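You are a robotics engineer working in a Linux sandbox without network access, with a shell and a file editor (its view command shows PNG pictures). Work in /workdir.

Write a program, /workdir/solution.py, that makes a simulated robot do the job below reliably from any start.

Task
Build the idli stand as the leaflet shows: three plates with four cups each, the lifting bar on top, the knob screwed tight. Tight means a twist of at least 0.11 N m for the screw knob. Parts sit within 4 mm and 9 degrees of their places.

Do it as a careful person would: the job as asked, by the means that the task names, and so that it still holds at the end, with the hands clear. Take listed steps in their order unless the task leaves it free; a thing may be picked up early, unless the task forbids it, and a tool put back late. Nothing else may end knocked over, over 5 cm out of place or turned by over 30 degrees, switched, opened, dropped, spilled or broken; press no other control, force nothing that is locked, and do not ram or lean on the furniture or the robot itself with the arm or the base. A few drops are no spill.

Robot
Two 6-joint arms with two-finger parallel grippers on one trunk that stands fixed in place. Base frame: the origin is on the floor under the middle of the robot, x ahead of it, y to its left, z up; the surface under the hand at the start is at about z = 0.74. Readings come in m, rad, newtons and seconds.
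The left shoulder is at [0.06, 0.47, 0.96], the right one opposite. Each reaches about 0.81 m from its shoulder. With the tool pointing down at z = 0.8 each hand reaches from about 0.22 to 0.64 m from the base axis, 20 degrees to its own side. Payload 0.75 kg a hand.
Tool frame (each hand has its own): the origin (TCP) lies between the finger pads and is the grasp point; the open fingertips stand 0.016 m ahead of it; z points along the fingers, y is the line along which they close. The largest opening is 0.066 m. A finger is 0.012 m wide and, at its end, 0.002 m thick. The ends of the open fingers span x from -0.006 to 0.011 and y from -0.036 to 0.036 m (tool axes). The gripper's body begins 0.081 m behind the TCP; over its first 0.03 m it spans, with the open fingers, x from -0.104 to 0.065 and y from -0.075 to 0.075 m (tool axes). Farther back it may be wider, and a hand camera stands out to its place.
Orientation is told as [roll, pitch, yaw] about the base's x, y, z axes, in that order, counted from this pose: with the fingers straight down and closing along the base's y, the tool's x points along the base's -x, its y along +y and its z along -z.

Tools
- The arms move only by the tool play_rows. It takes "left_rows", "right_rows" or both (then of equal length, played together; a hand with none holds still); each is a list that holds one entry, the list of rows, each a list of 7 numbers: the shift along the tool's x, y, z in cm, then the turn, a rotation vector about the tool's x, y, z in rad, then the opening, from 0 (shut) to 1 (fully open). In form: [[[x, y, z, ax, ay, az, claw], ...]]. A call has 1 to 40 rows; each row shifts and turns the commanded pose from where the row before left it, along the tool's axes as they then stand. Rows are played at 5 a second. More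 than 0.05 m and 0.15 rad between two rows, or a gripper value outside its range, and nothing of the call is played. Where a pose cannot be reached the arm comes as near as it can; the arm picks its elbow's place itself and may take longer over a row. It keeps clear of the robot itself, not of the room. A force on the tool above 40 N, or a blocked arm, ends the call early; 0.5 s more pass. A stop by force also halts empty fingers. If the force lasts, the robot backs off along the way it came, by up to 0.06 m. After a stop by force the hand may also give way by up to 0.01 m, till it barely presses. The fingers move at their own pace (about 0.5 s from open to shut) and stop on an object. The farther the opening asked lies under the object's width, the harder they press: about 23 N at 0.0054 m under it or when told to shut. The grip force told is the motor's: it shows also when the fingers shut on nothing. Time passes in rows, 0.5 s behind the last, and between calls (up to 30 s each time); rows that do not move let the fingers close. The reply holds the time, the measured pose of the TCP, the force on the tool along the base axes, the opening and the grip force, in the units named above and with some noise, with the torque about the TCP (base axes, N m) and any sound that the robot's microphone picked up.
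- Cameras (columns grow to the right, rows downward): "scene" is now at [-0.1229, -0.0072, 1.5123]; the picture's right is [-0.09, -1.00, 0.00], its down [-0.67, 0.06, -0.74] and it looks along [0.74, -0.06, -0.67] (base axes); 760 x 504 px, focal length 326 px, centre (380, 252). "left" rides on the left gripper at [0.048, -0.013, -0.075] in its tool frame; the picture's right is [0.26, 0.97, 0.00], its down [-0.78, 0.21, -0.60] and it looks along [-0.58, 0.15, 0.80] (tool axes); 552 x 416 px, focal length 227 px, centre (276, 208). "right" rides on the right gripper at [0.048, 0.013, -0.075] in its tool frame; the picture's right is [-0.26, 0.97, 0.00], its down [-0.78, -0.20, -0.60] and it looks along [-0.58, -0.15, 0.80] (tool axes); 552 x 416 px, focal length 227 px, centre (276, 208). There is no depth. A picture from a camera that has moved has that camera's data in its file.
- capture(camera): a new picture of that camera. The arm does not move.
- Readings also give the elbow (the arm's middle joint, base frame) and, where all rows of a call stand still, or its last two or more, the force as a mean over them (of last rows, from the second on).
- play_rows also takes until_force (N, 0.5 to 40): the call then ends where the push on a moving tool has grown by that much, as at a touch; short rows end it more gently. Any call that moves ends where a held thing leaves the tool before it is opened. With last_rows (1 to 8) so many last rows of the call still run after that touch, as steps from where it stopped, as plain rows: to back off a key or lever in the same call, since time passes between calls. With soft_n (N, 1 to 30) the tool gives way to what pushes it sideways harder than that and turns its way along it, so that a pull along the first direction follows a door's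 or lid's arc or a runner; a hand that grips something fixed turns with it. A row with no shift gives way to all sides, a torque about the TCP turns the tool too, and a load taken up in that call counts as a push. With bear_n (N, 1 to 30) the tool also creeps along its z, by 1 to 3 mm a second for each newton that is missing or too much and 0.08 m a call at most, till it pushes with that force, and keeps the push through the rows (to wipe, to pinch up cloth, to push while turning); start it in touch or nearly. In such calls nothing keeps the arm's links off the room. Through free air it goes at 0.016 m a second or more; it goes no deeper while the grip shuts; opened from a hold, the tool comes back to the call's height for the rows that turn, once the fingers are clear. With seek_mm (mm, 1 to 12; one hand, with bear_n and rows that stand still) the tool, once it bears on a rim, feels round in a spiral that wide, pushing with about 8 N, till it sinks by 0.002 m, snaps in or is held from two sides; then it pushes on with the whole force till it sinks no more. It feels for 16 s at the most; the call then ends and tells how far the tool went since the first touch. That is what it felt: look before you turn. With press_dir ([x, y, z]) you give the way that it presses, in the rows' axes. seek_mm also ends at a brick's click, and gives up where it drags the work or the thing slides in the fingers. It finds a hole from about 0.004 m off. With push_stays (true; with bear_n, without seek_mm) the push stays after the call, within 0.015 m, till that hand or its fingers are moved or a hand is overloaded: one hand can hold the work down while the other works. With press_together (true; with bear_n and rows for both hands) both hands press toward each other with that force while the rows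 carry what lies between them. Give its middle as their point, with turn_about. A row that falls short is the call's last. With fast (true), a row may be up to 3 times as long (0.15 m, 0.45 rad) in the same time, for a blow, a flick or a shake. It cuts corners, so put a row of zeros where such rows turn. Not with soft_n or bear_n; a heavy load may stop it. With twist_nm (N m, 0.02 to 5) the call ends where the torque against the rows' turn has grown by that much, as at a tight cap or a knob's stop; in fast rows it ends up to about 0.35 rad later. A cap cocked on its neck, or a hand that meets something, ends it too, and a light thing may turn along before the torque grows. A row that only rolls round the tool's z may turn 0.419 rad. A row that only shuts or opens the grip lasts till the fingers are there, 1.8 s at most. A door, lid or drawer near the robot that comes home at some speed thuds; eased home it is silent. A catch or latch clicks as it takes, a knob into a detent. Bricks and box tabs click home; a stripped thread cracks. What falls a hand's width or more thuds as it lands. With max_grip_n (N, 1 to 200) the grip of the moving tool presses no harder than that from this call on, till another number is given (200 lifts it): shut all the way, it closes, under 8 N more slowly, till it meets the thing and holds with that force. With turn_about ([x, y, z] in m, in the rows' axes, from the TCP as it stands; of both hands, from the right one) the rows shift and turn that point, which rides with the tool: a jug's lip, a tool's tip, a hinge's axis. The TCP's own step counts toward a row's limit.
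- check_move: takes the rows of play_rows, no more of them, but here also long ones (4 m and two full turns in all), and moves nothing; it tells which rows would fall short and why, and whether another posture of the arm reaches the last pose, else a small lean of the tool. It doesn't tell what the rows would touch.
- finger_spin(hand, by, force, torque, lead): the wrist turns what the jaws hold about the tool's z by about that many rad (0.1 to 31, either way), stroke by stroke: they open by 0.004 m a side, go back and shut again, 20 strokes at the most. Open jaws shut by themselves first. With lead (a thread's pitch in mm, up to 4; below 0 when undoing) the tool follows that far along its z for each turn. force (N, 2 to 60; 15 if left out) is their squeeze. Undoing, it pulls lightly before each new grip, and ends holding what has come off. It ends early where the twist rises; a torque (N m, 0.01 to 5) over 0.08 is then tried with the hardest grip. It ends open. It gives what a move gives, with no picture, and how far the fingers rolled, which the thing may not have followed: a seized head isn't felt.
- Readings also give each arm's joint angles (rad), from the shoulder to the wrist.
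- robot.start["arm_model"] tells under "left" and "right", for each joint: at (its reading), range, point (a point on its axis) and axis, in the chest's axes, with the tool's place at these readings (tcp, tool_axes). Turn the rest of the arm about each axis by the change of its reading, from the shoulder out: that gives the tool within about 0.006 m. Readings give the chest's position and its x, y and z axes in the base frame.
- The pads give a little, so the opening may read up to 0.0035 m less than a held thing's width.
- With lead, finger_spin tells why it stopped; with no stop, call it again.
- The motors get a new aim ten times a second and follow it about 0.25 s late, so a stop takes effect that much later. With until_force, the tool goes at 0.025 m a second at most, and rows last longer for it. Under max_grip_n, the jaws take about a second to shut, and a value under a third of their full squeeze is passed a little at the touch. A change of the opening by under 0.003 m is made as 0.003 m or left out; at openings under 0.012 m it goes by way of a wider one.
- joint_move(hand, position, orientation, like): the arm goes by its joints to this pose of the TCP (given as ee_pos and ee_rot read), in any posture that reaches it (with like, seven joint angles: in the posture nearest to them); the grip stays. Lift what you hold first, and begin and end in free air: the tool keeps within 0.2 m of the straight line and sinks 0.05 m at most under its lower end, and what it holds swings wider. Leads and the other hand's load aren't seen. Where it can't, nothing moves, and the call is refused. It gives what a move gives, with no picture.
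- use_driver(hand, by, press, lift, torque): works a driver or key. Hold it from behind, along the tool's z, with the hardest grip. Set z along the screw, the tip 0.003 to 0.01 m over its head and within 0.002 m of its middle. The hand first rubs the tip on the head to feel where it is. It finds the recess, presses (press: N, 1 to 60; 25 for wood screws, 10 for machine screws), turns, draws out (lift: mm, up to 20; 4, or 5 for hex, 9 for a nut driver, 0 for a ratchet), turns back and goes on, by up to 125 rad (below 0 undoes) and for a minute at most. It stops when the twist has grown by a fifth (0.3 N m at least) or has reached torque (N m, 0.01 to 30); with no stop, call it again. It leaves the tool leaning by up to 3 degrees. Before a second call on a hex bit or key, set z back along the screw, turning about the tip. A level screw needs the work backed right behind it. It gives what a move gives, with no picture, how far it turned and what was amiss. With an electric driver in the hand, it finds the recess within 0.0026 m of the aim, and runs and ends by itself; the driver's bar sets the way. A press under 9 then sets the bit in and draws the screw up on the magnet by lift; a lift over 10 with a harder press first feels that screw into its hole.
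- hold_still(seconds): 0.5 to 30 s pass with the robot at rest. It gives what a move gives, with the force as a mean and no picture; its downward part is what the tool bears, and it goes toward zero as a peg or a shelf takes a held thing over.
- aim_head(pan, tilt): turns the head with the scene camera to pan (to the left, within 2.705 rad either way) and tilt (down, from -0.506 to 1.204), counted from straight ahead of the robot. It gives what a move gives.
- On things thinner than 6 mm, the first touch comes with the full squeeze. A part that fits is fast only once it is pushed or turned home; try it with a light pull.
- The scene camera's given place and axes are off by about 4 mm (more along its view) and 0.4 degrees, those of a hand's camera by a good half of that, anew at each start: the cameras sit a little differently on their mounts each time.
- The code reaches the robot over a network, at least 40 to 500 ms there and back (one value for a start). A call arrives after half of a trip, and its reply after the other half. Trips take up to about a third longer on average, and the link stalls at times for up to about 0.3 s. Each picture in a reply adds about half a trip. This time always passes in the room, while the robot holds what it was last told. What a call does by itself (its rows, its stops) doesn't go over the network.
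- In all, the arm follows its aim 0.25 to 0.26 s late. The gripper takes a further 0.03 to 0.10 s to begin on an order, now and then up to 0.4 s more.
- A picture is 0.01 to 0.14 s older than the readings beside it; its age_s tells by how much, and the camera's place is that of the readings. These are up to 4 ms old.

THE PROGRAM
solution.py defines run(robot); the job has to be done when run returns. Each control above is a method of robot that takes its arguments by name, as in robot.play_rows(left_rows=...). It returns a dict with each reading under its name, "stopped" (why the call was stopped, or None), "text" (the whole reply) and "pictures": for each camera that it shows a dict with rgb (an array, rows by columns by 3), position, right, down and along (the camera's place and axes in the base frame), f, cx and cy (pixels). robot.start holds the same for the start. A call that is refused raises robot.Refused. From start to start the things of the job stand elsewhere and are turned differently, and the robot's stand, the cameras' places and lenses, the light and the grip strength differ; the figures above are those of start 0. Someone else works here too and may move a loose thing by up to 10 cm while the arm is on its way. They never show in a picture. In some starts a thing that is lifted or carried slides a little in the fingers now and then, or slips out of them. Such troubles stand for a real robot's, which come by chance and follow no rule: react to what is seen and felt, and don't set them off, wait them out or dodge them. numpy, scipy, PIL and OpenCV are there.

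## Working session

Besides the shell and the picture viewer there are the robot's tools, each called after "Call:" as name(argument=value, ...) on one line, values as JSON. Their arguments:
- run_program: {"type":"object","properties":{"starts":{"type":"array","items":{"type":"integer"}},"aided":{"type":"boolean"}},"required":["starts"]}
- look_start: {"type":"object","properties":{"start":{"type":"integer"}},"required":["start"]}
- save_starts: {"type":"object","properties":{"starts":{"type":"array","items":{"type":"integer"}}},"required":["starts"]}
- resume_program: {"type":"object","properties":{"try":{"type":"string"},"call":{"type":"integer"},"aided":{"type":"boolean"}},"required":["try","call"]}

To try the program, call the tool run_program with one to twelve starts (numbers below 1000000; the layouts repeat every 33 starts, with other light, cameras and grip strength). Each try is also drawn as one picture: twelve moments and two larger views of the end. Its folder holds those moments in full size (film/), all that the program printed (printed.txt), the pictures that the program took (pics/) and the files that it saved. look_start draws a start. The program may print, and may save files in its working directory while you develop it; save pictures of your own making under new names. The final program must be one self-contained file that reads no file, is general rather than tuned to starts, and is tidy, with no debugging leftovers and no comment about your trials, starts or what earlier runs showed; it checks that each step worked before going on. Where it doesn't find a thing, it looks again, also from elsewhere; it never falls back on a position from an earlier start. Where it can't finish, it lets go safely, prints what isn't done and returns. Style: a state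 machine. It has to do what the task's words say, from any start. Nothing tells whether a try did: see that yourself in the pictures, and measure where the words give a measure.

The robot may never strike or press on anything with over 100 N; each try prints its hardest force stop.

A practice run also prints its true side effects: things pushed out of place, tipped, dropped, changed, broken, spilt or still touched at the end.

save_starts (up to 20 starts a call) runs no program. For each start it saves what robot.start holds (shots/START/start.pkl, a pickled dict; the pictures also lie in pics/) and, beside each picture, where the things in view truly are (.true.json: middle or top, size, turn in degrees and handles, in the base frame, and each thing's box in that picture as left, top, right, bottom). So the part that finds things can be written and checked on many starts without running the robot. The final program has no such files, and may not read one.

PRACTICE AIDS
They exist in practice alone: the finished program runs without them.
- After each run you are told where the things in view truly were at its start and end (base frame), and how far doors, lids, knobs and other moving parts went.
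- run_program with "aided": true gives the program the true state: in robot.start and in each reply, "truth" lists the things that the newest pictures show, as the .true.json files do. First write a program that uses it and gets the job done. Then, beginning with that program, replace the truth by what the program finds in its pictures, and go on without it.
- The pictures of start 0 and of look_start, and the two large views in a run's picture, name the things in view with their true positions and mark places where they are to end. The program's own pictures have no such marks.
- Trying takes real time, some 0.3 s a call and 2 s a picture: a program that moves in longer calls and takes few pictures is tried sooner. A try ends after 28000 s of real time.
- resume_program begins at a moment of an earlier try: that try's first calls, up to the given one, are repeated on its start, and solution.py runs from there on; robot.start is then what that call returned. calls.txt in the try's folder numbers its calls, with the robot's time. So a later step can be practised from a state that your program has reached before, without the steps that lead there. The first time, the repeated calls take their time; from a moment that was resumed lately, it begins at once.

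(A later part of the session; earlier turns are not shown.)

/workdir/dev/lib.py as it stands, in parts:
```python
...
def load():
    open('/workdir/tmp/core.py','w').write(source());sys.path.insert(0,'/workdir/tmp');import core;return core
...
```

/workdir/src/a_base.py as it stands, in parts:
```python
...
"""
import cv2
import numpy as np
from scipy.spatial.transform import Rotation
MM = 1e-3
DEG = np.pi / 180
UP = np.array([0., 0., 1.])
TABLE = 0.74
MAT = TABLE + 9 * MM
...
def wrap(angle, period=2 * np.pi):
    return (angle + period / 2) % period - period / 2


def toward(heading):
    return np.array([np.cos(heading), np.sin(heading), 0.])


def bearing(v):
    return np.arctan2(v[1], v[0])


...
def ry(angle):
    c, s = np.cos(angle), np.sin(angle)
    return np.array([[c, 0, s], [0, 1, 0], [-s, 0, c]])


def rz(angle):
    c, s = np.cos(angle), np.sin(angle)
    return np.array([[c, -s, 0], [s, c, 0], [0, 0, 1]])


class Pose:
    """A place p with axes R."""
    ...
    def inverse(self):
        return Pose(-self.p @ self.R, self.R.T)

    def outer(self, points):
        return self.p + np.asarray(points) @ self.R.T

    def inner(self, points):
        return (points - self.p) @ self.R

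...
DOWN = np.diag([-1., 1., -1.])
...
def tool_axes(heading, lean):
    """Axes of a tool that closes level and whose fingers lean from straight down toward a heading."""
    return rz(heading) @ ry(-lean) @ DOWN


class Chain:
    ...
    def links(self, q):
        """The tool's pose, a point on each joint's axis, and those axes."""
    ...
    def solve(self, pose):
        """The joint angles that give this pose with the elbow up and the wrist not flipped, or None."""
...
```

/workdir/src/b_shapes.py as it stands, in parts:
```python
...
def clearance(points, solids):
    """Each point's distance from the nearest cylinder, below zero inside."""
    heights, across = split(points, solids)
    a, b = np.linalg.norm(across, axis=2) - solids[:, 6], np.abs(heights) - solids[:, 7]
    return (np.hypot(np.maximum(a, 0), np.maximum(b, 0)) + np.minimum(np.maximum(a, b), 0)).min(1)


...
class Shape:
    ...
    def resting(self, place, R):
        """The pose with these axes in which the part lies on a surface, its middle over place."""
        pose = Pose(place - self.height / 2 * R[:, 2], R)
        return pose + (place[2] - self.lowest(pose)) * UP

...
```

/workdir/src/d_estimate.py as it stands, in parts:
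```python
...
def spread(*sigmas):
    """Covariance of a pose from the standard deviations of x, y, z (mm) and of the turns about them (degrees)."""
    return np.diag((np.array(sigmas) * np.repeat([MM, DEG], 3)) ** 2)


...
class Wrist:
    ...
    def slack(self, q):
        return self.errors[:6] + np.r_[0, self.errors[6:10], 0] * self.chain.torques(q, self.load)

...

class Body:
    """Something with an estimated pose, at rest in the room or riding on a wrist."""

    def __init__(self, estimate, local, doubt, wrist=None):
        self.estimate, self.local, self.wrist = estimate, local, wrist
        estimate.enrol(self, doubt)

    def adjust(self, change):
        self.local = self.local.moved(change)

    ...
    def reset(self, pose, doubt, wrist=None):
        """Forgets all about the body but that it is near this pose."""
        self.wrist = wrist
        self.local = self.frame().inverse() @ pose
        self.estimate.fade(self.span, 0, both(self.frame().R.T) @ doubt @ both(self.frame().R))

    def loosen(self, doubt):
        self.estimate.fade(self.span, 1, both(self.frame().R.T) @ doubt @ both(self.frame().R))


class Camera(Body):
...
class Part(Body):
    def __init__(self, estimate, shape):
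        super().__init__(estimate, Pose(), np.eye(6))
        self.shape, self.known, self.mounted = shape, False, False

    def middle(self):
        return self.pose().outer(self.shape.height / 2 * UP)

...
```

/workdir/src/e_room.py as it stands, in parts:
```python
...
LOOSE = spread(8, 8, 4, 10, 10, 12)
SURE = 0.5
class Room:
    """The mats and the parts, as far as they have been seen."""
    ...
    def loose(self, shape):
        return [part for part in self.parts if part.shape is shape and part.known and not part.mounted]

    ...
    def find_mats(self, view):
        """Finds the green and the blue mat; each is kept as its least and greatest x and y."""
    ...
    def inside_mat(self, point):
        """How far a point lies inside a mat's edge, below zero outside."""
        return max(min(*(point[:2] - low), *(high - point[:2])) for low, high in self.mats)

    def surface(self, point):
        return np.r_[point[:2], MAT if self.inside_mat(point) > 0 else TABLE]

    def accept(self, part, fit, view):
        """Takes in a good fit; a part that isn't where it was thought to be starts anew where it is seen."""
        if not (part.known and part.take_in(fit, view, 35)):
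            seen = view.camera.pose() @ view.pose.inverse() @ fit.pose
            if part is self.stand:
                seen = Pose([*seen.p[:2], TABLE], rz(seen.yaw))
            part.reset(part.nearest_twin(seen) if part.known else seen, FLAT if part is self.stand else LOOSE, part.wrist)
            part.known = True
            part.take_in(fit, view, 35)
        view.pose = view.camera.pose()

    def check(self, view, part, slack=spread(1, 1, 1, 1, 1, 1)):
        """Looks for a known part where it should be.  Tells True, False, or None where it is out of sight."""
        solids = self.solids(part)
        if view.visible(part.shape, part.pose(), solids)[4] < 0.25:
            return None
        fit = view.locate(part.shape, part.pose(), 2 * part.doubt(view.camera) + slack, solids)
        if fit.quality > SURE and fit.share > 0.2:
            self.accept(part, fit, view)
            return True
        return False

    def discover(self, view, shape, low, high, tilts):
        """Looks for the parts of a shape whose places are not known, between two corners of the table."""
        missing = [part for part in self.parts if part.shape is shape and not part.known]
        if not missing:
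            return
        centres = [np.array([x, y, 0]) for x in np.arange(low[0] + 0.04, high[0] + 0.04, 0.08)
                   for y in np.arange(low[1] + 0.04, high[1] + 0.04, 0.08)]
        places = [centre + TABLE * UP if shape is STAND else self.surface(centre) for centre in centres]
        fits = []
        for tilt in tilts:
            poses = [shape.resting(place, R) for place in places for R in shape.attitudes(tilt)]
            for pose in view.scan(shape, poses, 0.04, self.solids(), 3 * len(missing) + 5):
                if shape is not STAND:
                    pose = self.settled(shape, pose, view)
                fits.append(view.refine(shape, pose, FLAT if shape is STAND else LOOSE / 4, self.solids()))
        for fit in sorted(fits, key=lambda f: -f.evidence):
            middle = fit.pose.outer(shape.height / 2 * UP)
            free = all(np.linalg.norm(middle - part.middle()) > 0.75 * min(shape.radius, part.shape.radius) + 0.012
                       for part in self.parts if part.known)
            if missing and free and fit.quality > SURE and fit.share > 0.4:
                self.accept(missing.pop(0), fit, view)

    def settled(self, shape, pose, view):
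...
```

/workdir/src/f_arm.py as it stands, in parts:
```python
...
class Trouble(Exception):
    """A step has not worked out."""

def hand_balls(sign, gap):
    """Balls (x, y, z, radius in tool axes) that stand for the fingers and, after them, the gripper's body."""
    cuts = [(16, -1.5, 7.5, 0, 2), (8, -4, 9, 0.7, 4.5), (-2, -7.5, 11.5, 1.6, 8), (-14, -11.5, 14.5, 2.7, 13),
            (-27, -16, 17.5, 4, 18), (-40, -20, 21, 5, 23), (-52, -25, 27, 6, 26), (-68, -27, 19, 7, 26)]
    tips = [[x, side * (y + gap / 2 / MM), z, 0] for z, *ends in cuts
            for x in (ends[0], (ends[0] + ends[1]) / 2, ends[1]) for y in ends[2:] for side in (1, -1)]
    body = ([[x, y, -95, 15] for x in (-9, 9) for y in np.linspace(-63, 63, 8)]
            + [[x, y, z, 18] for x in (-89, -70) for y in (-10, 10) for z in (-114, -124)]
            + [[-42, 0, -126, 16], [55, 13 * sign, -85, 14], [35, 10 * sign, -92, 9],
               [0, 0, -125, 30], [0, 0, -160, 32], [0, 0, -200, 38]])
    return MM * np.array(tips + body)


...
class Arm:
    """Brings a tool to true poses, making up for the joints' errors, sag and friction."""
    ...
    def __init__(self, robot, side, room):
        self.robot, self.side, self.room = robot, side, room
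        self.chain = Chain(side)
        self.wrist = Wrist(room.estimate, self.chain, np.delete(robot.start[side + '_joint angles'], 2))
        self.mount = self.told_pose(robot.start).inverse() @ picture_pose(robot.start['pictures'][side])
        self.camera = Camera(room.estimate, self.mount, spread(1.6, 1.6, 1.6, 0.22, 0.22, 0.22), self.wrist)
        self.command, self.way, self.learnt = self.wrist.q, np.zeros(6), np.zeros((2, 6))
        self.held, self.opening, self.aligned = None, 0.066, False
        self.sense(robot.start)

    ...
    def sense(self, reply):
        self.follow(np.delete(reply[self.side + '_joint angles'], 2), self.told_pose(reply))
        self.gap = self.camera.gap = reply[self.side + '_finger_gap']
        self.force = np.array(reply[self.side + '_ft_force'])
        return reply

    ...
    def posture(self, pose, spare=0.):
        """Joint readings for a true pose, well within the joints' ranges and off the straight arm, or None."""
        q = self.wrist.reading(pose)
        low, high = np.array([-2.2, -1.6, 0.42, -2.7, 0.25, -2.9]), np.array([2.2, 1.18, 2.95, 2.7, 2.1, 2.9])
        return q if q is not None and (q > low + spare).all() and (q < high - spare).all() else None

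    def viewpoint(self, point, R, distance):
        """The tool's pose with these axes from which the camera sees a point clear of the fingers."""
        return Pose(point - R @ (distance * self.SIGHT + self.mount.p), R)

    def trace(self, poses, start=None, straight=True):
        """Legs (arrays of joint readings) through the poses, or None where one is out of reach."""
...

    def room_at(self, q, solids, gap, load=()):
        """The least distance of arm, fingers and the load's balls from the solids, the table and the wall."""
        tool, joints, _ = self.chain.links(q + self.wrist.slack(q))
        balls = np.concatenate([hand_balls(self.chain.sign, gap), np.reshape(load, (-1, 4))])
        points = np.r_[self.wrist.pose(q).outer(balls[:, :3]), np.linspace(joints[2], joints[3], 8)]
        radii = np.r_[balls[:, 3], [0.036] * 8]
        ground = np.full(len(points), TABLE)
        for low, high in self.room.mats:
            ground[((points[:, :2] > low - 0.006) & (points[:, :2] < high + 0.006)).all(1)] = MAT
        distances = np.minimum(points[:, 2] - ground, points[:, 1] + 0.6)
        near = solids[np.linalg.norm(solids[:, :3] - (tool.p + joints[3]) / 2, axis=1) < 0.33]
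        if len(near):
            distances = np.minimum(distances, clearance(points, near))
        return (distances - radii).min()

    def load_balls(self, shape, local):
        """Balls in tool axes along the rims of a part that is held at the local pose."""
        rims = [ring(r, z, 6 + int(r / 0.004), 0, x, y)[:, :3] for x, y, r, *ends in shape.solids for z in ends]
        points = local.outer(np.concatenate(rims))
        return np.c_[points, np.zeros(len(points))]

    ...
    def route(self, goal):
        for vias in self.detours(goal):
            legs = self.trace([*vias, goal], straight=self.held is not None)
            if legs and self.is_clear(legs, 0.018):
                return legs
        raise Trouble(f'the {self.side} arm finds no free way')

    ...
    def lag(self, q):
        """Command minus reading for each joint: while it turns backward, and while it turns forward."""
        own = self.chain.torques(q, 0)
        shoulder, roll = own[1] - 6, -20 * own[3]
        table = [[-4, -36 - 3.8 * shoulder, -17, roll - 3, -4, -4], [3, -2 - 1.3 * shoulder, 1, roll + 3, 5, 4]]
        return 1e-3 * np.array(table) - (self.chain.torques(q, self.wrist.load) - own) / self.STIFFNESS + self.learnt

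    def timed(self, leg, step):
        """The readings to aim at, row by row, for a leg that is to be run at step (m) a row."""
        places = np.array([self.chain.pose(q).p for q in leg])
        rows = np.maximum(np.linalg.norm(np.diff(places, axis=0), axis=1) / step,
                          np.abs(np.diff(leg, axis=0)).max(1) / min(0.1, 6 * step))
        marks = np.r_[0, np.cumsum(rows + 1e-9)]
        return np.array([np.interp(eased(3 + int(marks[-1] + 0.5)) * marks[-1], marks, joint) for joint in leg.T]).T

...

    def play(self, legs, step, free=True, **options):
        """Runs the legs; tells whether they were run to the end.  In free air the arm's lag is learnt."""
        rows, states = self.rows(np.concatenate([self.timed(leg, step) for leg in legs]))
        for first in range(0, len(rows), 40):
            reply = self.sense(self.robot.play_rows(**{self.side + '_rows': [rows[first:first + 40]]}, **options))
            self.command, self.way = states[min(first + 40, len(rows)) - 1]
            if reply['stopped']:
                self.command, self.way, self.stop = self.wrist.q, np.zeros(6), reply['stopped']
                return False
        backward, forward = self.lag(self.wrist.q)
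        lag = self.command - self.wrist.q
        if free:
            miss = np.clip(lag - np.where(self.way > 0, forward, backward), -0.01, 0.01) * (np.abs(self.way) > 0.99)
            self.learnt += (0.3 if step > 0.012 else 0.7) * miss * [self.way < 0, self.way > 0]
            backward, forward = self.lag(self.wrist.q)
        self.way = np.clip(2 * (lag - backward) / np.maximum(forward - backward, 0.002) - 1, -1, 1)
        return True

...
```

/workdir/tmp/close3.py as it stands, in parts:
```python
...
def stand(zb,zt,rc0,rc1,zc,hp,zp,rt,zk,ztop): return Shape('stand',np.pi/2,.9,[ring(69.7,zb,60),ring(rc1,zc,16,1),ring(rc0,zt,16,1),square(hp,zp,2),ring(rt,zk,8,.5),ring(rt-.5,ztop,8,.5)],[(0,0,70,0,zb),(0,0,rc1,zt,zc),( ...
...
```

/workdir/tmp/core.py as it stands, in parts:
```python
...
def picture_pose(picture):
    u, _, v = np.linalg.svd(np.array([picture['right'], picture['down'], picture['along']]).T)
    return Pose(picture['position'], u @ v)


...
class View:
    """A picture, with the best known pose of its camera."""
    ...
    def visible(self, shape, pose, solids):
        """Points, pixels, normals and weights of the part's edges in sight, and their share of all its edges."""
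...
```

```bash
cd /workdir; python - <<'E'
import re
def sub(f,a,b,n=1):
    s=open(f).read();assert a in s,(f,a);open(f,'w').write(s.replace(a,b) if n==0 else s.replace(a,b,n))
# ---- bodies ride on any carrier
s=open('src/d_estimate.py').read()
i=s.index('class Body:');head,tail=s[:i],s[i:]
tail=tail.replace('riding on a wrist','riding on a carrier (a wrist or another body)').replace('wrist=None','carrier=None').replace('self.wrist','self.carrier').replace('local, wrist','local, carrier').replace('= wrist','= carrier')
tail=tail.replace("self.shape, self.known, self.mounted = shape, False, False","self.shape, self.known, self.proven = shape, False, False")
open('src/d_estimate.py','w').write(head+tail)
sub('src/e_room.py',"part.known and not part.mounted","part.known and not part.carrier")
sub('src/e_room.py',"LOOSE, part.wrist)","LOOSE, part.carrier)")
sub('src/e_room.py',"""        if fit.quality > SURE and fit.share > 0.2:
            self.accept(part, fit, view)
            return True
        return False
""","""        if fit.quality > SURE and fit.share > 0.2:
            self.accept(part, fit, view)
            return True
        return False
""")
sub('src/e_room.py',"""                self.accept(missing.pop(0), fit, view)
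""","""                missing[0].carrier, missing[0].proven = None, False
                self.accept(missing.pop(0), fit, view)
""")
f='src/f_arm.py'
sub(f,"for x in (ends[0], (ends[0] + ends[1]) / 2, ends[1]) for y","for x in np.linspace(*ends[:2], 2 + int(ends[1] - ends[0]) // 12) for y")
sub(f,"def hand_balls(sign, gap):","@lru_cache(maxsize=64)\ndef hand_balls(sign, gap):")
sub('src/a_base.py',"import cv2\n","from functools import lru_cache\n\nimport cv2\n")
sub(f,"self.held, self.opening, self.aligned = None, 0.066, False","self.held, self.opening, self.aligned, self.in_step, self.aim = None, 0.066, False, False, self.command\n        self.home = Pose([0.27, -0.45 * self.chain.sign, 1.08], tool_axes(0, 0))")
s=open(f).read()
i=s.index('    def room_at(');j=s.index('    def load_balls(')
s=s[:i]+'''    def room_at(self, q, solids, gap, load=()):
        """The least distance of arm, fingers and the load's balls from the solids, the room and the robot."""
        tool, joints, _ = self.chain.links(q + self.wrist.slack(q))
        balls = np.concatenate([hand_balls(self.chain.sign, round(gap, 3)), np.reshape(load, (-1, 4))])
        points = np.r_[(tool + self.wrist.errors[10:13]).outer(balls[:, :3]), np.linspace(joints[2], joints[3], 8)]
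        radii = np.r_[balls[:, 3], [0.036] * 8]
        x, y, z = points.T
        ground = np.full(len(points), TABLE)
        for low, high in self.room.mats:
            ground[((points[:, :2] > low - 0.006) & (points[:, :2] < high + 0.006)).all(1)] = MAT
        platform = np.hypot(np.maximum(x - 0.195, 0), np.maximum(z - 0.848, 0))
        turret = np.maximum(np.hypot(x - 0.06, np.abs(y) - 0.47) - 0.08, z - 1.02)
        distances = np.minimum.reduce([z - ground, y + 0.6, platform, turret]) - radii
        reach = np.linalg.norm(solids[:, None, :3] - points[::6], axis=2).min(1) - np.hypot(solids[:, 6], solids[:, 7])
        near = solids[reach < 0.1]
        return min(distances.min(), (clearance(points, near) - radii).min()) if len(near) else distances.min()

'''+s[j:]
i=s.index('    def play(')
s=s[:i]+'''    def play(self, legs, step, free):
        """Runs the legs.  In free air the arm's lag is learnt on the way."""
        rows, states = self.rows(np.concatenate([self.timed(leg, step) for leg in legs]))
        for first in range(0, len(rows), 40):
            reply = self.sense(self.robot.play_rows(**{self.side + '_rows': [rows[first:first + 40]]}))
            self.command, self.way = states[min(first + 40, len(rows)) - 1]
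            if reply['stopped'] or any('out of reach' in key for key in reply):
                self.lose_step()
                raise Trouble(f"the {self.side} arm was stopped: {reply['stopped'] or 'out of reach'}")
        backward, forward = self.lag(self.wrist.q)
        self.aim, lag = legs[-1][-1], self.command - self.wrist.q
        if free:
            miss = np.clip(lag - np.where(self.way > 0, forward, backward), -0.01, 0.01) * (np.abs(self.way) > 0.99)
            self.learnt += (0.3 if step > 0.012 else 0.7) * miss * [self.way < 0, self.way > 0]
            backward, forward = self.lag(self.wrist.q)
        self.way = np.clip(2 * (lag - backward) / np.maximum(forward - backward, 0.002) - 1, -1, 1)

    def move(self, poses, step=0.012, free=True, pressing=False):
        """Goes straight through the poses; when pressing, from where it last aimed and not from where it is."""
        legs = self.trace(poses, self.aim if pressing else None)
        if legs is None:
            raise Trouble(f'the {self.side} arm cannot reach')
        self.play(legs, step, free and not pressing)

    def travel(self, goal):
        """Goes to a pose through free air."""
        if not self.in_step:
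            self.jump(self.wrist.q + self.lag(self.wrist.q).mean(0))
        self.play(self.route(goal), 0.022 if self.held else 0.035, True)

    def settle(self, goal, within=1.2 * MM):
        """Corrects the tool's pose in free air till it is within a distance of the goal."""
        for _ in range(4):
            miss = goal - self.pose()
            if np.linalg.norm(miss[:3]) < within and np.linalg.norm(miss[3:]) < within / 0.1:
                return
            self.move([goal], 0.004)

    def park(self):
        if np.linalg.norm(self.pose().p - self.home.p) > 0.05:
            self.travel(self.home)

    def lose_step(self):
        """Notes that the robot has set the command by itself, to about where the tool is."""
        self.command, self.way, self.in_step = self.wrist.q, np.zeros(6), False

    def jump(self, q):
        """Goes by the joints, in free air, to a known command."""
        pose = self.chain.pose(q)
        self.sense(self.robot.joint_move(hand=self.side, position=pose.p.tolist(), like=np.insert(q, 2, 0).tolist(),
                                         orientation=Rotation.from_matrix(pose.R @ DOWN).as_euler('xyz').tolist()))
        self.command, self.way, self.in_step = q, np.zeros(6), True

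    # ------------------------------------------------------------ the fingers

    def grip(self, opening, **options):
        self.opening = opening
        self.sense(self.robot.play_rows(**{self.side + '_rows': [[[0.] * 6 + [opening / 0.066]] * 2]}, **options))

    def take(self, part, pose):
        """Notes that the fingers have closed on a part, which is now near this pose."""
        self.held, self.wrist.load = part, part.shape.mass
        part.reset(pose, spread(1.5, 1.5, 1.5, 3, 3, 3), self.wrist)

    def drop(self, carrier=None):
        """Notes that the held part is no longer held, and is now on a carrier or loose."""
        part, pose = self.held, self.held.pose()
        self.held, self.wrist.load = None, 0.
        part.reset(pose, spread(2, 2, 2, 4, 4, 4), carrier)

    def tool_for(self, pose):
        """The tool's pose that brings the held part to this pose."""
        return pose @ self.held.local.inverse()
'''
open(f,'w').write(s)
E
cat > src/g_plan.py <<'E'

# ---------------------------------------------------------------- choosing grips and places

class Grip:
    """How a kind of part is held.

    Its axis, at a height, comes to a point between the pads (tool axes, all in mm).  The tool's headings and
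    leans count from the part's own axes; odd leans serve only to turn the part over.
    """

    def __init__(self, height, pad, width, wide, narrow, force, headings, leans, odd_leans=()):
        self.width, self.wide, self.narrow, self.force = width * MM, wide * MM, narrow * MM, force
        self.point, self.pad = height * MM * UP, np.array(pad) * MM
        self.holds = [(self.hold(heading, lean), 0.12 * rank) for heading in headings for rank, lean in enumerate(leans)]
        self.odd_holds = [(self.hold(0, lean), 1.) for lean in odd_leans]

    def hold(self, heading, lean):
        """The tool's pose in the part's axes."""
        R = tool_axes(heading * DEG, lean * DEG)
        return Pose(self.point - R @ self.pad, R)


OVER = [sign * lean for lean in range(65, 180, 15) for sign in (1, -1)]
GRIPS = {STAND: Grip(65, (3, 0, 2), 10, 56, 56, 30, (0,), (57, 62)),
         PLATE: Grip(38, (3, 0, 7), 22, 56, 46, 30, range(0, 90, 10), (55, 50)),
         CUP: Grip(26.5, (3, 0, 12.5), 49, 66, 59, 18, (0,), (40, 32, 48, 24, 55, 15, -30, -20, -40, 5, -8, -48), OVER),
         BAR: Grip(8.5, (3, 0, 12.5), 23.4, 50, 40, 20, (0, -8, 8), (35, 25, 45, 15, 52)),
         KNOB: Grip(17, (0, 0, 10), 32, 58, 48, 18, (0,), (30, 20, 40, 10, 50, 0, -15, -30, -45), OVER)}
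TIP, SHOULDER = 202 * MM, 183 * MM
NO_WAY = -np.inf


def twins(shape, pose):
    """The poses in which a part looks the same as in this one."""
    return [Pose(pose.p, pose.R @ rz(angle)) for angle in np.arange(0, 6.2, shape.period or 15 * DEG)]


def backed(tool):
    """The pose from which the fingers come to a grip, and to which they leave it."""
    return tool + (0.018 * UP - 0.05 * tool.axis)


def strain(q):
    """How awkward a posture is: near the straight arm, near the straight wrist, or much twisted."""
    return 2.5 * max(0.8 - q[2], 0) + 3 * max(0.55 - q[4], 0) + 0.12 * (q[3] ** 2 + 0.5 * q[5] ** 2)


def merit(arm, tool, gap, rise, solids):
    """How well the open fingers get to and from this pose, and how well they rise from it."""
    raised = [tool + height * UP for height in np.linspace(0.007, rise, 2 + int(rise / 0.05))]
    postures = []
    for pose in (tool, *raised, tool + (backed(tool).p - tool.p) / 2, backed(tool)):
        postures.append(arm.posture(pose, 0.04))
        if postures[-1] is None or np.abs(postures[-1] - postures[0]).max() > 1.3:
            return NO_WAY
    rooms = []
    for q in postures:
        rooms.append(arm.room_at(q, solids, gap))
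        if rooms[-1] < 1 * MM:
            return NO_WAY
    return min(*rooms[1:], 9 * MM) / (4 * MM) - max(map(strain, postures))


class Seat:
    """A place on the stand, or in the plate of another seat, and the part that sits there."""

    def __init__(self, room, shape, step, place, under=None):
        self.room, self.shape, self.step, self.under, self.part = room, shape, step, under, None
        self.local = Pose(MM * np.array(place))
        self.rise = 0.045 if under else TIP + 0.012 - self.local.p[2]

    def carrier(self):
        return self.under.part if self.under else self.room.stand

    def pose(self):
        return self.carrier().pose() @ self.local

    def goals(self):
        """The poses, in the carrier's axes, in which a part sits right."""
        return twins(STAND if self.shape is BAR else self.shape, self.local)

    def miss(self, part):
        """How far (m) and by what angle a part is from sitting here."""
        misses = [self.carrier().pose() @ goal - part.pose() for goal in self.goals()]
        angle = min(np.linalg.norm(miss[3:] if self.shape.period else miss[3:5]) for miss in misses)
        return np.linalg.norm(misses[0][:3]), angle


def leaflet(room):
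    """The seats in the leaflet's order."""
    seats = []
    for tier in range(3):
        plate = Seat(room, PLATE, 2 + 2 * tier, (0, 0, 25 + 50 * tier))
        seats += [plate] + [Seat(room, CUP, 3 + 2 * tier, hole - 15 * UP, plate) for hole in HOLES]
    return seats + [Seat(room, BAR, 8, (0, 0, 175)), Seat(room, KNOB, 9, (0, 0, 196))]


class Plan:
    """Which arm takes which part with which hold, and where to: onto a seat or else to one of the goals."""

    def __init__(self, arm, part, hold, tool, goals, seat, worth):
        self.arm, self.part, self.hold, self.tool = arm, part, hold, tool
        self.goals, self.seat, self.worth = goals, seat, worth


def lift_of(shape):
    return 0.07 if shape is PLATE else 0.008 if shape is STAND else 0.055


def best_pick(arm, part, hold):
    """The worth and the tool's pose of the best way to take a part with this hold."""
    solids, shape = arm.room.solids(part), part.shape
    tools = [twin @ hold for twin in twins(shape, part.pose())]
    return max(((merit(arm, tool, GRIPS[shape].wide, lift_of(shape), solids), tool) for tool in tools), key=lambda item: item[0])


def best_goal(arm, part, hold, goals, rise):
    """The worth and the number of the best goal for a part that is held in this way."""
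    solids = arm.room.solids(part)
    worths = [merit(arm, goal @ hold, GRIPS[part.shape].narrow, rise, solids) for goal in goals]
    return max(worths), int(np.argmax(worths))


def best_plan(arm, part, holds, goals, rise, seat=None):
    """The best plan that brings a part to one of the goals, or None."""
    best = None
    for hold, cost in sorted(holds, key=lambda item: item[1]):
        if best and best.worth > 3.9 - cost:
            break
        worth, tool = best_pick(arm, part, hold)
        if worth > NO_WAY:
            worth += best_goal(arm, part, hold, goals, rise)[0] - cost
        if worth > (best.worth if best else NO_WAY):
            best = Plan(arm, part, hold, tool, goals, seat, worth)
    return best


def work_spots(room, shoulder):
    """Poses for the stand between the mats, best first, from which the arm at shoulder reaches all over it."""
    start, solids, rated = room.stand.pose().p, room.solids(room.stand), []
    front = min(low[0] for low, _ in room.mats)
    for x in np.arange(front + 0.02, 0.5, 0.01):
        for y in np.arange(-0.2, 0.1, 0.005):
            spot = np.array([x, y, TABLE])
            reach = np.linalg.norm((spot - shoulder)[:2])
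            way = np.linspace(start, spot, 8)[1:] + 0.01 * UP
            room_left = min(clearance(way, solids).min() - 0.075, *(-room.inside_mat(p) - 0.07 for p in way))
            if reach < 0.562 and x > 0.3 and room_left > 0.004:
                worth = min(room_left, 0.03) + 0.4 * min(x - front, 0.06) + 0.3 * min(x, 0.35) - 1.2 * max(reach - 0.535, 0)
                rated.append((worth, Pose(spot, rz(bearing(spot - shoulder)))))
    return [pose for _, pose in sorted(rated, key=lambda item: -item[0])]


def free_spots(room, part, shoulder, reach):
    """Flat places clear of all other things, nearest to a distance from a shoulder first."""
    solids, radius = room.solids(part), part.shape.radius
    front = min(low[0] for low, _ in room.mats)
    spots = [room.surface(np.array([x, y])) for x in np.arange(front + radius, 0.62, 0.03) for y in np.arange(-0.42, 0.42, 0.03)]
    spots = [spot for spot in spots if abs(room.inside_mat(spot)) > radius + 0.005
             and clearance(spot[None] + 0.02 * UP, solids)[0] > radius + 0.03]
    return sorted(spots, key=lambda spot: abs(np.linalg.norm((spot - shoulder)[:2]) - reach) + 0.2 * np.linalg.norm(spot - part.pose().p))
E
cat > src/h_job.py <<'E'

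# ---------------------------------------------------------------- the job

TABLE_AREA = {STAND: ((0.25, -0.2), (0.7, 0.15)), PLATE: ((0.22, -0.05), (0.78, 0.58)), BAR: ((0.22, -0.05), (0.72, 0.55)),
              KNOB: ((0.22, -0.05), (0.72, 0.55)), CUP: ((0.2, -0.58), (0.82, 0.06))}
OVERVIEWS = {'left': ((-0.03, 0, 0, 5), (0.1, -0.08, -35, 20), (0.1, 0.12, 40, 20), (-0.06, 0.05, 60, 5)),
             'right': ((0, 0, 0, 10), (-0.11, -0.1, -40, 0), (-0.1, 0.08, 30, 5), (0.17, 0.1, -10, 25), (0.14, -0.12, 35, 20))}


class Job:
    """The state machine.  Each state is a method that returns the next state, or None at the end."""

    def __init__(self, robot):
        self.robot, self.room = robot, Room()
        self.left, self.right = Arm(robot, 'left', self.room), Arm(robot, 'right', self.room)
        self.seats, self.stand = leaflet(self.room), self.room.stand
        self.arm, self.plan, self.head, self.lookouts = self.left, None, None, None
        self.troubles, self.slides, self.tight = 0, 0, False

    def run(self):
        state = self.begin
        while state:
            try:
                state = state()
            except (Trouble, self.robot.Refused) as trouble:
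                print(f'{state.__name__}: {trouble}')
                self.troubles += 1
                state = self.recover if self.troubles < 12 else self.finish if state != self.finish else None

    # ------------------------------------------------------------ looking

    def use(self, arm):
        """Makes room for this arm by parking the other."""
        if arm is not self.arm:
            self.arm.park()
        self.arm = arm
        return arm

    def scene(self, tilt=0.85):
        self.arm.park()
        self.robot.aim_head(pan=0., tilt=tilt)
        picture = self.robot.capture(camera='scene')['pictures']['scene']
        self.head = self.head or Camera(self.room.estimate, Pose(), np.eye(6))
        self.head.reset(picture_pose(picture), spread(5, 5, 7, 0.45, 0.45, 0.45))
        return View(picture, self.head)

    def look(self):
        """Takes a picture with the working arm and checks all parts in it; tells which were seen."""
        view, seen, gone = self.arm.picture(), set(), []
        distances = {part: np.linalg.norm(part.middle() - view.pose.p) for part in self.room.parts if part.known}
        for part in sorted(distances, key=lambda part: distances[part] / part.shape.radius):
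            found = self.room.check(view, part) if distances[part] < 0.42 else None
            if found:
                seen.add(part)
                part.proven = True
            elif found is False and not part.carrier and distances[part] < 0.36 and self.room.in_full_view(view, part):
                gone.append(part)
        for part in gone:
            part.known = False
        for part in gone:
            self.room.discover(view, part.shape, part.pose().p - 0.13, part.pose().p + 0.13, part.shape.tilts)
        self.view = view
        return seen

    def look_at(self, arm, point, distance, ways=((0, 10), (35, 20), (-35, 20), (30, 35), (-30, 35), (30, 50), (-30, 50))):
        """Looks at a point from the first free one of the ways (turn and lean, degrees); None if none is free."""
        for swing, lean in ways:
            R = tool_axes(bearing(point - arm.chain.shoulder) + swing * DEG, lean * DEG)
            pose = arm.viewpoint(point, R, distance)
            q = arm.posture(pose, 0.04)
            if q is not None and arm.room_at(q, self.room.solids(), arm.gap) > 0.025:
                self.use(arm).travel(pose)
                return self.look()
        return None

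    def nearer_arm(self, point):
        return self.left if point[1] > self.stand.pose().p[1] else self.right

    def discover_around(self, point, half=0.18):
        for shape, (low, high) in TABLE_AREA.items():
            self.room.discover(self.view, shape, point[:2] - half, point[:2] + half, shape.tilts)

    def overviews(self):
        for arm, mat in zip((self.left, self.right), self.room.mats):
            for dx, dy, swing, lean in OVERVIEWS[arm.side]:
                yield arm, np.r_[mat.mean(0) + [dx, dy], MAT], ((swing, lean), (swing / 2, lean + 12), (0, 0))

    # ------------------------------------------------------------ states: finding things

    def begin(self):
        """Takes both hands out of the scene camera's way."""
        self.robot.play_rows(left_rows=[[[1, 0, -3, 0, 0, 0, 1]] * 3])
        for arm in (self.left, self.right):
            arm.jump(arm.chain.solve(arm.home))
        return self.survey

    def survey(self):
        """Finds the mats and the parts, and calibrates both arms on them."""
        scene = self.scene()
        if not self.room.find_mats(scene):
            raise Trouble('the mats are not to be seen')
        for shape, (low, high) in TABLE_AREA.items():
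            self.room.discover(scene, shape, low, high, (0,))
        for arm, point, ways in self.overviews():
            if self.look_at(arm, point, 0.27, ways) is not None:
                self.discover_around(point)
        scene.pose = self.head.pose()
        self.room.find_mats(scene)
        return self.choose

    def search(self):
        """Has a closer look at a doubtful part, or looks from one more place for the missing ones."""
        for part in self.room.parts:
            if part.known and not part.proven:
                self.look_at(self.nearer_arm(part.middle()), part.middle(), 0.3 if part is self.stand else 0.2)
                part.known = part.proven
                return self.choose
        next(self.lookouts, None)
        return self.choose

    def tour(self):
        """Looks for the missing parts, one picture at a time: where they were, from above, then all over."""
        for part in self.room.parts:
            if not part.known and part.pose().p.any():
                point = self.room.surface(part.pose().p)
                if self.look_at(self.nearer_arm(point), point, 0.27) is not None:
                    self.discover_around(point)
                yield
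        scene = self.scene()
        for part in self.room.parts:
            if part.known:
                self.room.check(scene, part)
        for shape in TABLE_AREA:
            self.room.discover(scene, shape, (0.2, -0.58), (0.82, 0.58), shape.tilts)
        yield
        for arm, point, ways in self.overviews():
            if self.look_at(arm, point, 0.27, ways) is not None:
                self.discover_around(point)
            yield
        raise Trouble('not found: ' + ', '.join(part.shape.name for part in self.room.parts if not part.known))

    # ------------------------------------------------------------ states: planning

    def choose(self):
        """Decides on the next step."""
        if not all(part.known and part.proven for part in self.room.parts):
            self.lookouts = self.lookouts or self.tour()
            return self.search
        self.lookouts = None
        empty = [seat for seat in self.seats if not seat.part]
        if not empty:
            return self.inspect if self.tight else self.tighten
        if len(empty) == len(self.seats) and self.slides < 4 and not self.stand_is_handy():
            self.plan = self.plan_slide()
        else:
            due = [seat for seat in empty if seat.step == empty[0].step]
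            self.plan = self.plan_part(max(due, key=lambda seat: np.linalg.norm(seat.pose().p - self.right.chain.shoulder)))
        return self.fetch

    def stand_is_handy(self):
        pose = self.stand.pose()
        away = (pose.p - self.right.chain.shoulder)[:2]
        return 0.46 < np.linalg.norm(away) < 0.566 and abs(wrap(pose.yaw - bearing(away), np.pi / 2)) < 14 * DEG

    def plan_slide(self):
        for arm in (self.right, self.left):
            for spot in work_spots(self.room, self.right.chain.shoulder)[:30:3]:
                plan = best_plan(arm, self.stand, GRIPS[STAND].holds, twins(STAND, spot), lift_of(STAND))
                if plan:
                    return plan
        raise Trouble('the stand cannot be brought within reach')

    def plan_part(self, seat):
        """Plans to bring a part to the seat, or else to a place from which that can be done."""
        arm, grip = self.right if seat.shape is CUP else self.left, GRIPS[seat.shape]
        parts = sorted(self.room.loose(seat.shape), key=lambda part: np.linalg.norm(part.pose().p - self.stand.pose().p))
        goals = [seat.carrier().pose() @ goal for goal in seat.goals()]
        plans = []
        for part in parts:
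            plans += filter(None, [best_plan(arm, part, grip.holds, goals, seat.rise, seat)])
            if plans and max(plan.worth for plan in plans) > 2.5:
                break
        if plans:
            return max(plans, key=lambda plan: plan.worth)
        for tilt in seat.shape.tilts[:2]:
            for part in parts:
                for helper in (arm, self.left if arm is self.right else self.right):
                    for spot in free_spots(self.room, part, arm.chain.shoulder, 0.42)[:12:4]:
                        goals = [seat.shape.resting(spot, rz(k * np.pi / 6) @ ry(way * DEG)) for k in range(12) for way in {tilt, -tilt}]
                        plan = best_plan(helper, part, grip.holds + grip.odd_holds, goals, lift_of(seat.shape))
                        if plan:
                            return plan
        raise Trouble(f'no way to bring a {seat.shape.name} to its place')

    # ------------------------------------------------------------ states: handling

    def fetch(self):
        """Goes to the part, looks at it again and closes the fingers on it."""
        plan, grip = self.plan, GRIPS[self.plan.part.shape]
        arm, part = self.use(plan.arm), plan.part
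        arm.opening, before, within = grip.wide, part.pose(), part.pose().inverse() @ plan.tool
        arm.travel(backed(plan.tool))
        if part not in self.look() or np.linalg.norm(part.pose().p - before.p) > 0.008:
            part.proven = False
            return self.choose
        tool = part.pose() @ within
        arm.move([tool + (backed(tool).p - tool.p) * 0.4, tool], 0.008)
        arm.settle(tool, 2 * MM)
        arm.grip(0, max_grip_n=grip.force)
        if abs(arm.gap - grip.width) > 0.005:
            part.proven = False
            raise Trouble(f'the fingers have closed to {arm.gap / MM:.0f} mm on the {part.shape.name}')
        if part is self.stand:
            return self.slide
        pose = tool @ plan.hold.inverse()
        arm.take(part, pose + arm.pose().R[:, 1] * (arm.pose().inner(plan.hold.inverse().inner(np.zeros(3)) * 0 + pose.outer(grip.point))[1] * -1))
        arm.move([arm.pose() + lift_of(part.shape) * UP])
        return self.carry

    def slide(self):
        """Draws the stand over the table to its work spot."""
        arm, plan = self.arm, self.plan
        self.slides += 1
        goal = plan.goals[best_goal(arm, self.stand, plan.hold, plan.goals, lift_of(STAND))[1]]
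        tool = goal @ plan.hold + 0.003 * UP
        arm.move([tool], 0.008, free=False)
        arm.move([tool + (tool.p - arm.pose().p) * [0.7, 0.7, 0]], 0.004, pressing=True)
        pose = arm.pose() @ plan.hold.inverse()
        self.stand.reset(Pose([*pose.p[:2], TABLE], rz(pose.yaw)), spread(4, 4, 0.1, 0.03, 0.03, 4))
        arm.grip(GRIPS[STAND].narrow)
        arm.move([backed(arm.pose())])
        self.stand.proven = self.stand in self.look()
        for arm in (self.right, self.left):
            for swing in (35, -35):
                self.look_at(arm, self.stand.middle() + 0.02 * UP, 0.18, ((swing, 45), (swing, 35)))
        return self.choose

    def look_at_held(self):
        """Measures how the part lies in the fingers, and all else in the picture."""
        part = self.arm.held
        part.loosen(spread(1.5, 1.5, 2, 3, 3, 2))
        seen = self.look()
        if abs(self.arm.gap - GRIPS[part.shape].width) > 0.006 or part not in seen:
            raise Trouble(f'the {part.shape.name} is not held as it was')
        return seen

    def carry(self):
        """Brings the held part over its goal."""
        arm, plan, seat = self.arm, self.plan, self.plan.seat
        self.look_at_held()
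        goals = [seat.carrier().pose() @ goal for goal in seat.goals()] if seat else plan.goals
        rise = seat.rise if seat else lift_of(plan.part.shape)
        worth, best = best_goal(arm, plan.part, arm.held.local.inverse(), goals, rise)
        if worth == NO_WAY:
            raise Trouble(f'the {plan.part.shape.name} cannot be placed as it is held')
        plan.goal = seat.goals()[best] if seat else goals[best]
        arm.travel(arm.tool_for(goals[best] + rise * UP))
        self.look_at_held()
        return self.set_down if not seat else self.thread if seat.shape in (PLATE, BAR) else self.lower

    def goal(self, height=0.):
        """The tool's pose that holds the part at a height over its goal."""
        seat = self.plan.seat
        return self.arm.tool_for((seat.carrier().pose() if seat else Pose()) @ self.plan.goal + height * UP)

    def height(self):
        """How high the held part is over its goal."""
        return self.arm.pose().p[2] - self.goal().p[2]

    def thread(self):
        """Feels a square bore over the post's tip and then over its shoulder."""
        arm, level = self.arm, self.plan.seat.local.p[2]
        tip, shoulder = TIP - level, SHOULDER - level
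        for shift in [np.zeros(3)] + [0.003 * toward(k * 2.4) * (1 + k / 8) for k in range(8)]:
            arm.move([self.goal(tip + 0.005) + shift], 0.004)
            arm.settle(self.goal(tip + 0.004) + shift, 0.9 * MM)
            arm.move([self.goal(tip - 0.012) + shift], 0.004, free=False)
            if self.height() < tip - 0.005:
                break
            arm.move([self.goal(tip + 0.01)], 0.006, free=False)
            self.look_at_held()
        else:
            raise Trouble('the bore does not find the post')
        goal = self.plan.goal
        for twist in (0, 4, -4, 8, -8, 13, -13):
            self.plan.goal = Pose(goal.p, goal.R @ rz(twist * DEG))
            arm.move([self.goal(shoulder - 0.012)], 0.004, pressing=True)
            if self.height() < shoulder - 0.004:
                return self.lower
        raise Trouble('the bore does not pass the shoulder of the post')

    def lower(self):
        """Lowers the part onto its seat and lets go of it."""
        arm, seat = self.arm, self.plan.seat
        if seat.shape in (CUP, KNOB):
            arm.move([self.goal(0.023 if seat.shape is CUP else 0.01)], 0.008)
            arm.settle(self.goal(0.022 if seat.shape is CUP else 0.009), 2 * MM if seat.shape is CUP else 0.8 * MM)
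        arm.move([self.goal(-0.001)], 0.007, free=False)
        for depth in (0.005, 0.012):
            if self.height() > 0.002:
                arm.move([self.goal(-depth)], 0.004, pressing=True)
        if self.height() > 0.008:
            raise Trouble(f'the {seat.shape.name} sticks {self.height() / MM:.0f} mm over its seat')
        self.let_go(seat.carrier())
        return self.verify

    def set_down(self):
        """Puts the part on the table, to take it anew."""
        self.arm.move([self.goal(0.001)], 0.007, free=False)
        self.let_go(None)
        self.plan.part.proven = False
        self.look()
        return self.choose

    def let_go(self, carrier):
        arm = self.arm
        arm.grip(GRIPS[arm.held.shape].narrow)
        arm.drop(carrier)
        if carrier:
            self.stand.loosen(spread(0.5, 0.5, 0, 0, 0, 0.5) if self.plan.part.shape is CUP else spread(2, 2, 0, 0, 0, 2))
        arm.move([backed(arm.pose())], 0.008)

    def verify(self):
        """Checks that the part sits right; one that does not is loose again."""
        seat, part = self.plan.seat, self.plan.part
        seen = part in self.look() or part in (self.look_at(self.arm, part.middle(), 0.17) or ())
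        distance, angle = seat.miss(part)
        if seen and (distance < 0.003 and angle < 7 * DEG or seat.shape is KNOB):
            seat.part = part
            return self.choose
        part.reset(part.pose(), LOOSE)
        part.proven = False
        raise Trouble(f'the {part.shape.name} does not sit right')

    def tighten(self):
        return self.finish

    def inspect(self):
        return self.finish

    # ------------------------------------------------------------ states: endings

    def recover(self):
        return self.finish

    def finish(self):
        self.arm.park()
        return None


def run(robot):
    Job(robot).run()
E
python - <<'E'
def sub(f,a,b):
    s=open(f).read();assert a in s,(f,a);open(f,'w').write(s.replace(a,b,1))
sub('/workdir/src/e_room.py',"    def discover(",'''    def in_full_view(self, view, part):
        return view.visible(part.shape, part.pose(), self.solids(part))[4] > 0.7

    def discover(''')
sub('/workdir/src/h_job.py',"arm.take(part, pose + arm.pose().R[:, 1] * (arm.pose().inner(plan.hold.inverse().inner(np.zeros(3)) * 0 + pose.outer(grip.point))[1] * -1))","arm.take(part, pose + -arm.pose().inner(pose.outer(grip.point))[1] * arm.pose().R[:, 1])")
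E
python -c "
import pickle
t=pickle.load(open('/workdir/runs/010_start1/tape.pkl','rb'))
for i in (7,8,9): print(t[i][0],t[i][2].get('truth'))" | cut -c1-900
```

```text
capture [{'name': 'idli stand', 'centre': [0.471, 0.005, 0.841], 'size': [0.14, 0.14, 0.202], 'yaw': -102.0, 'tilt': 0, 'foot_top_z': [0.74, 0.942]}, {'name': 'idli plate', 'centre': [0.578, 0.417, 0.774], 'size': [0.152, 0.152, 0.05], 'yaw': -139.0, 'tilt': 0, 'foot_top_z': [0.749, 0.799]}, {'name': 'idli cup', 'centre': [0.317, -0.148, 0.765], 'size': [0.049, 0.049, 0.032], 'yaw': -90.0, 'tilt': 0, 'foot_top_z': [0.749, 0.781]}, {'name': 'idli cup', 'centre': [0.501, -0.24, 0.765], 'size': [0.049, 0.049, 0.032], 'yaw': 125.0, 'tilt': 0, 'foot_top_z': [0.749, 0.781]}, {'name': 'idli cup', 'centre': [0.317, -0.403, 0.756], 'size': [0.049, 0.049, 0.032], 'yaw': 10.0, 'tilt': 0, 'foot_top_z': [0.74, 0.772]}, {'name': 'idli cup', 'centre': [0.39, -0.325, 0.765], 'size': [0.049, 0.049, 0.032], 'yaw': 88.0, 'tilt': 0, 'foot_top_z': [0.749, 0.781]}, {'name': 'idli plate', 'centre': [0.523, 0.2
play_rows [{'name': 'idli stand', 'centre': [0.471, 0.005, 0.841], 'size': [0.14, 0.14, 0.202], 'yaw': -102.0, 'tilt': 0, 'foot_top_z': [0.74, 0.942]}, {'name': 'idli plate', 'centre': [0.578, 0.417, 0.774], 'size': [0.152, 0.152, 0.05], 'yaw': -139.0, 'tilt': 0, 'foot_top_z': [0.749, 0.799]}, {'name': 'idli cup', 'centre': [0.317, -0.148, 0.765], 'size': [0.049, 0.049, 0.032], 'yaw': -90.0, 'tilt': 0, 'foot_top_z': [0.749, 0.781]}, {'name': 'idli cup', 'centre': [0.501, -0.24, 0.765], 'size': [0.049, 0.049, 0.032], 'yaw': 125.0, 'tilt': 0, 'foot_top_z': [0.749, 0.781]}, {'name': 'idli cup', 'centre': [0.317, -0.403, 0.756], 'size': [0.049, 0.049, 0.032], 'yaw': 10.0, 'tilt': 0, 'foot_top_z': [0.74, 0.772]}, {'name': 'idli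 cup', 'centre': [0.39, -0.325, 0.765], 'size': [0.049, 0.049, 0.032], 'yaw': 88.0, 'tilt': 0, 'foot_top_z': [0.749, 0.781]}, {'name': 'idli plate', 'centre': [0.523, 0
capture [{'name': 'idli stand', 'centre': [0.471, 0.005, 0.841], 'size': [0.14, 0.14, 0.202], 'yaw': -102.0, 'tilt': 0, 'foot_top_z': [0.74, 0.942]}, {'name': 'idli plate', 'centre': [0.578, 0.417, 0.774], 'size': [0.152, 0.152, 0.05], 'yaw': -139.0, 'tilt': 0, 'foot_top_z': [0.749, 0.799]}, {'name': 'idli cup', 'centre': [0.317, -0.148, 0.765], 'size': [0.049, 0.049, 0.032], 'yaw': -90.0, 'tilt': 0, 'foot_top_z': [0.749, 0.781]}, {'name': 'idli cup', 'centre': [0.501, -0.24, 0.765], 'size': [0.049, 0.049, 0.032], 'yaw': 125.0, 'tilt': 0, 'foot_top_z': [0.749, 0.781]}, {'name': 'idli cup', 'centre': [0.317, -0.403, 0.756], 'size': [0.049, 0.049, 0.032], 'yaw': 10.0, 'tilt': 0, 'foot_top_z': [0.74, 0.772]}, {'name': 'idli cup', 'centre': [0.39, -0.325, 0.765], 'size': [0.049, 0.049, 0.032], 'yaw': 88.0, 'tilt': 0, 'foot_top_z': [0.749, 0.781]}, {'name': 'idli plate', 'centre': [0.523, 0.2
```

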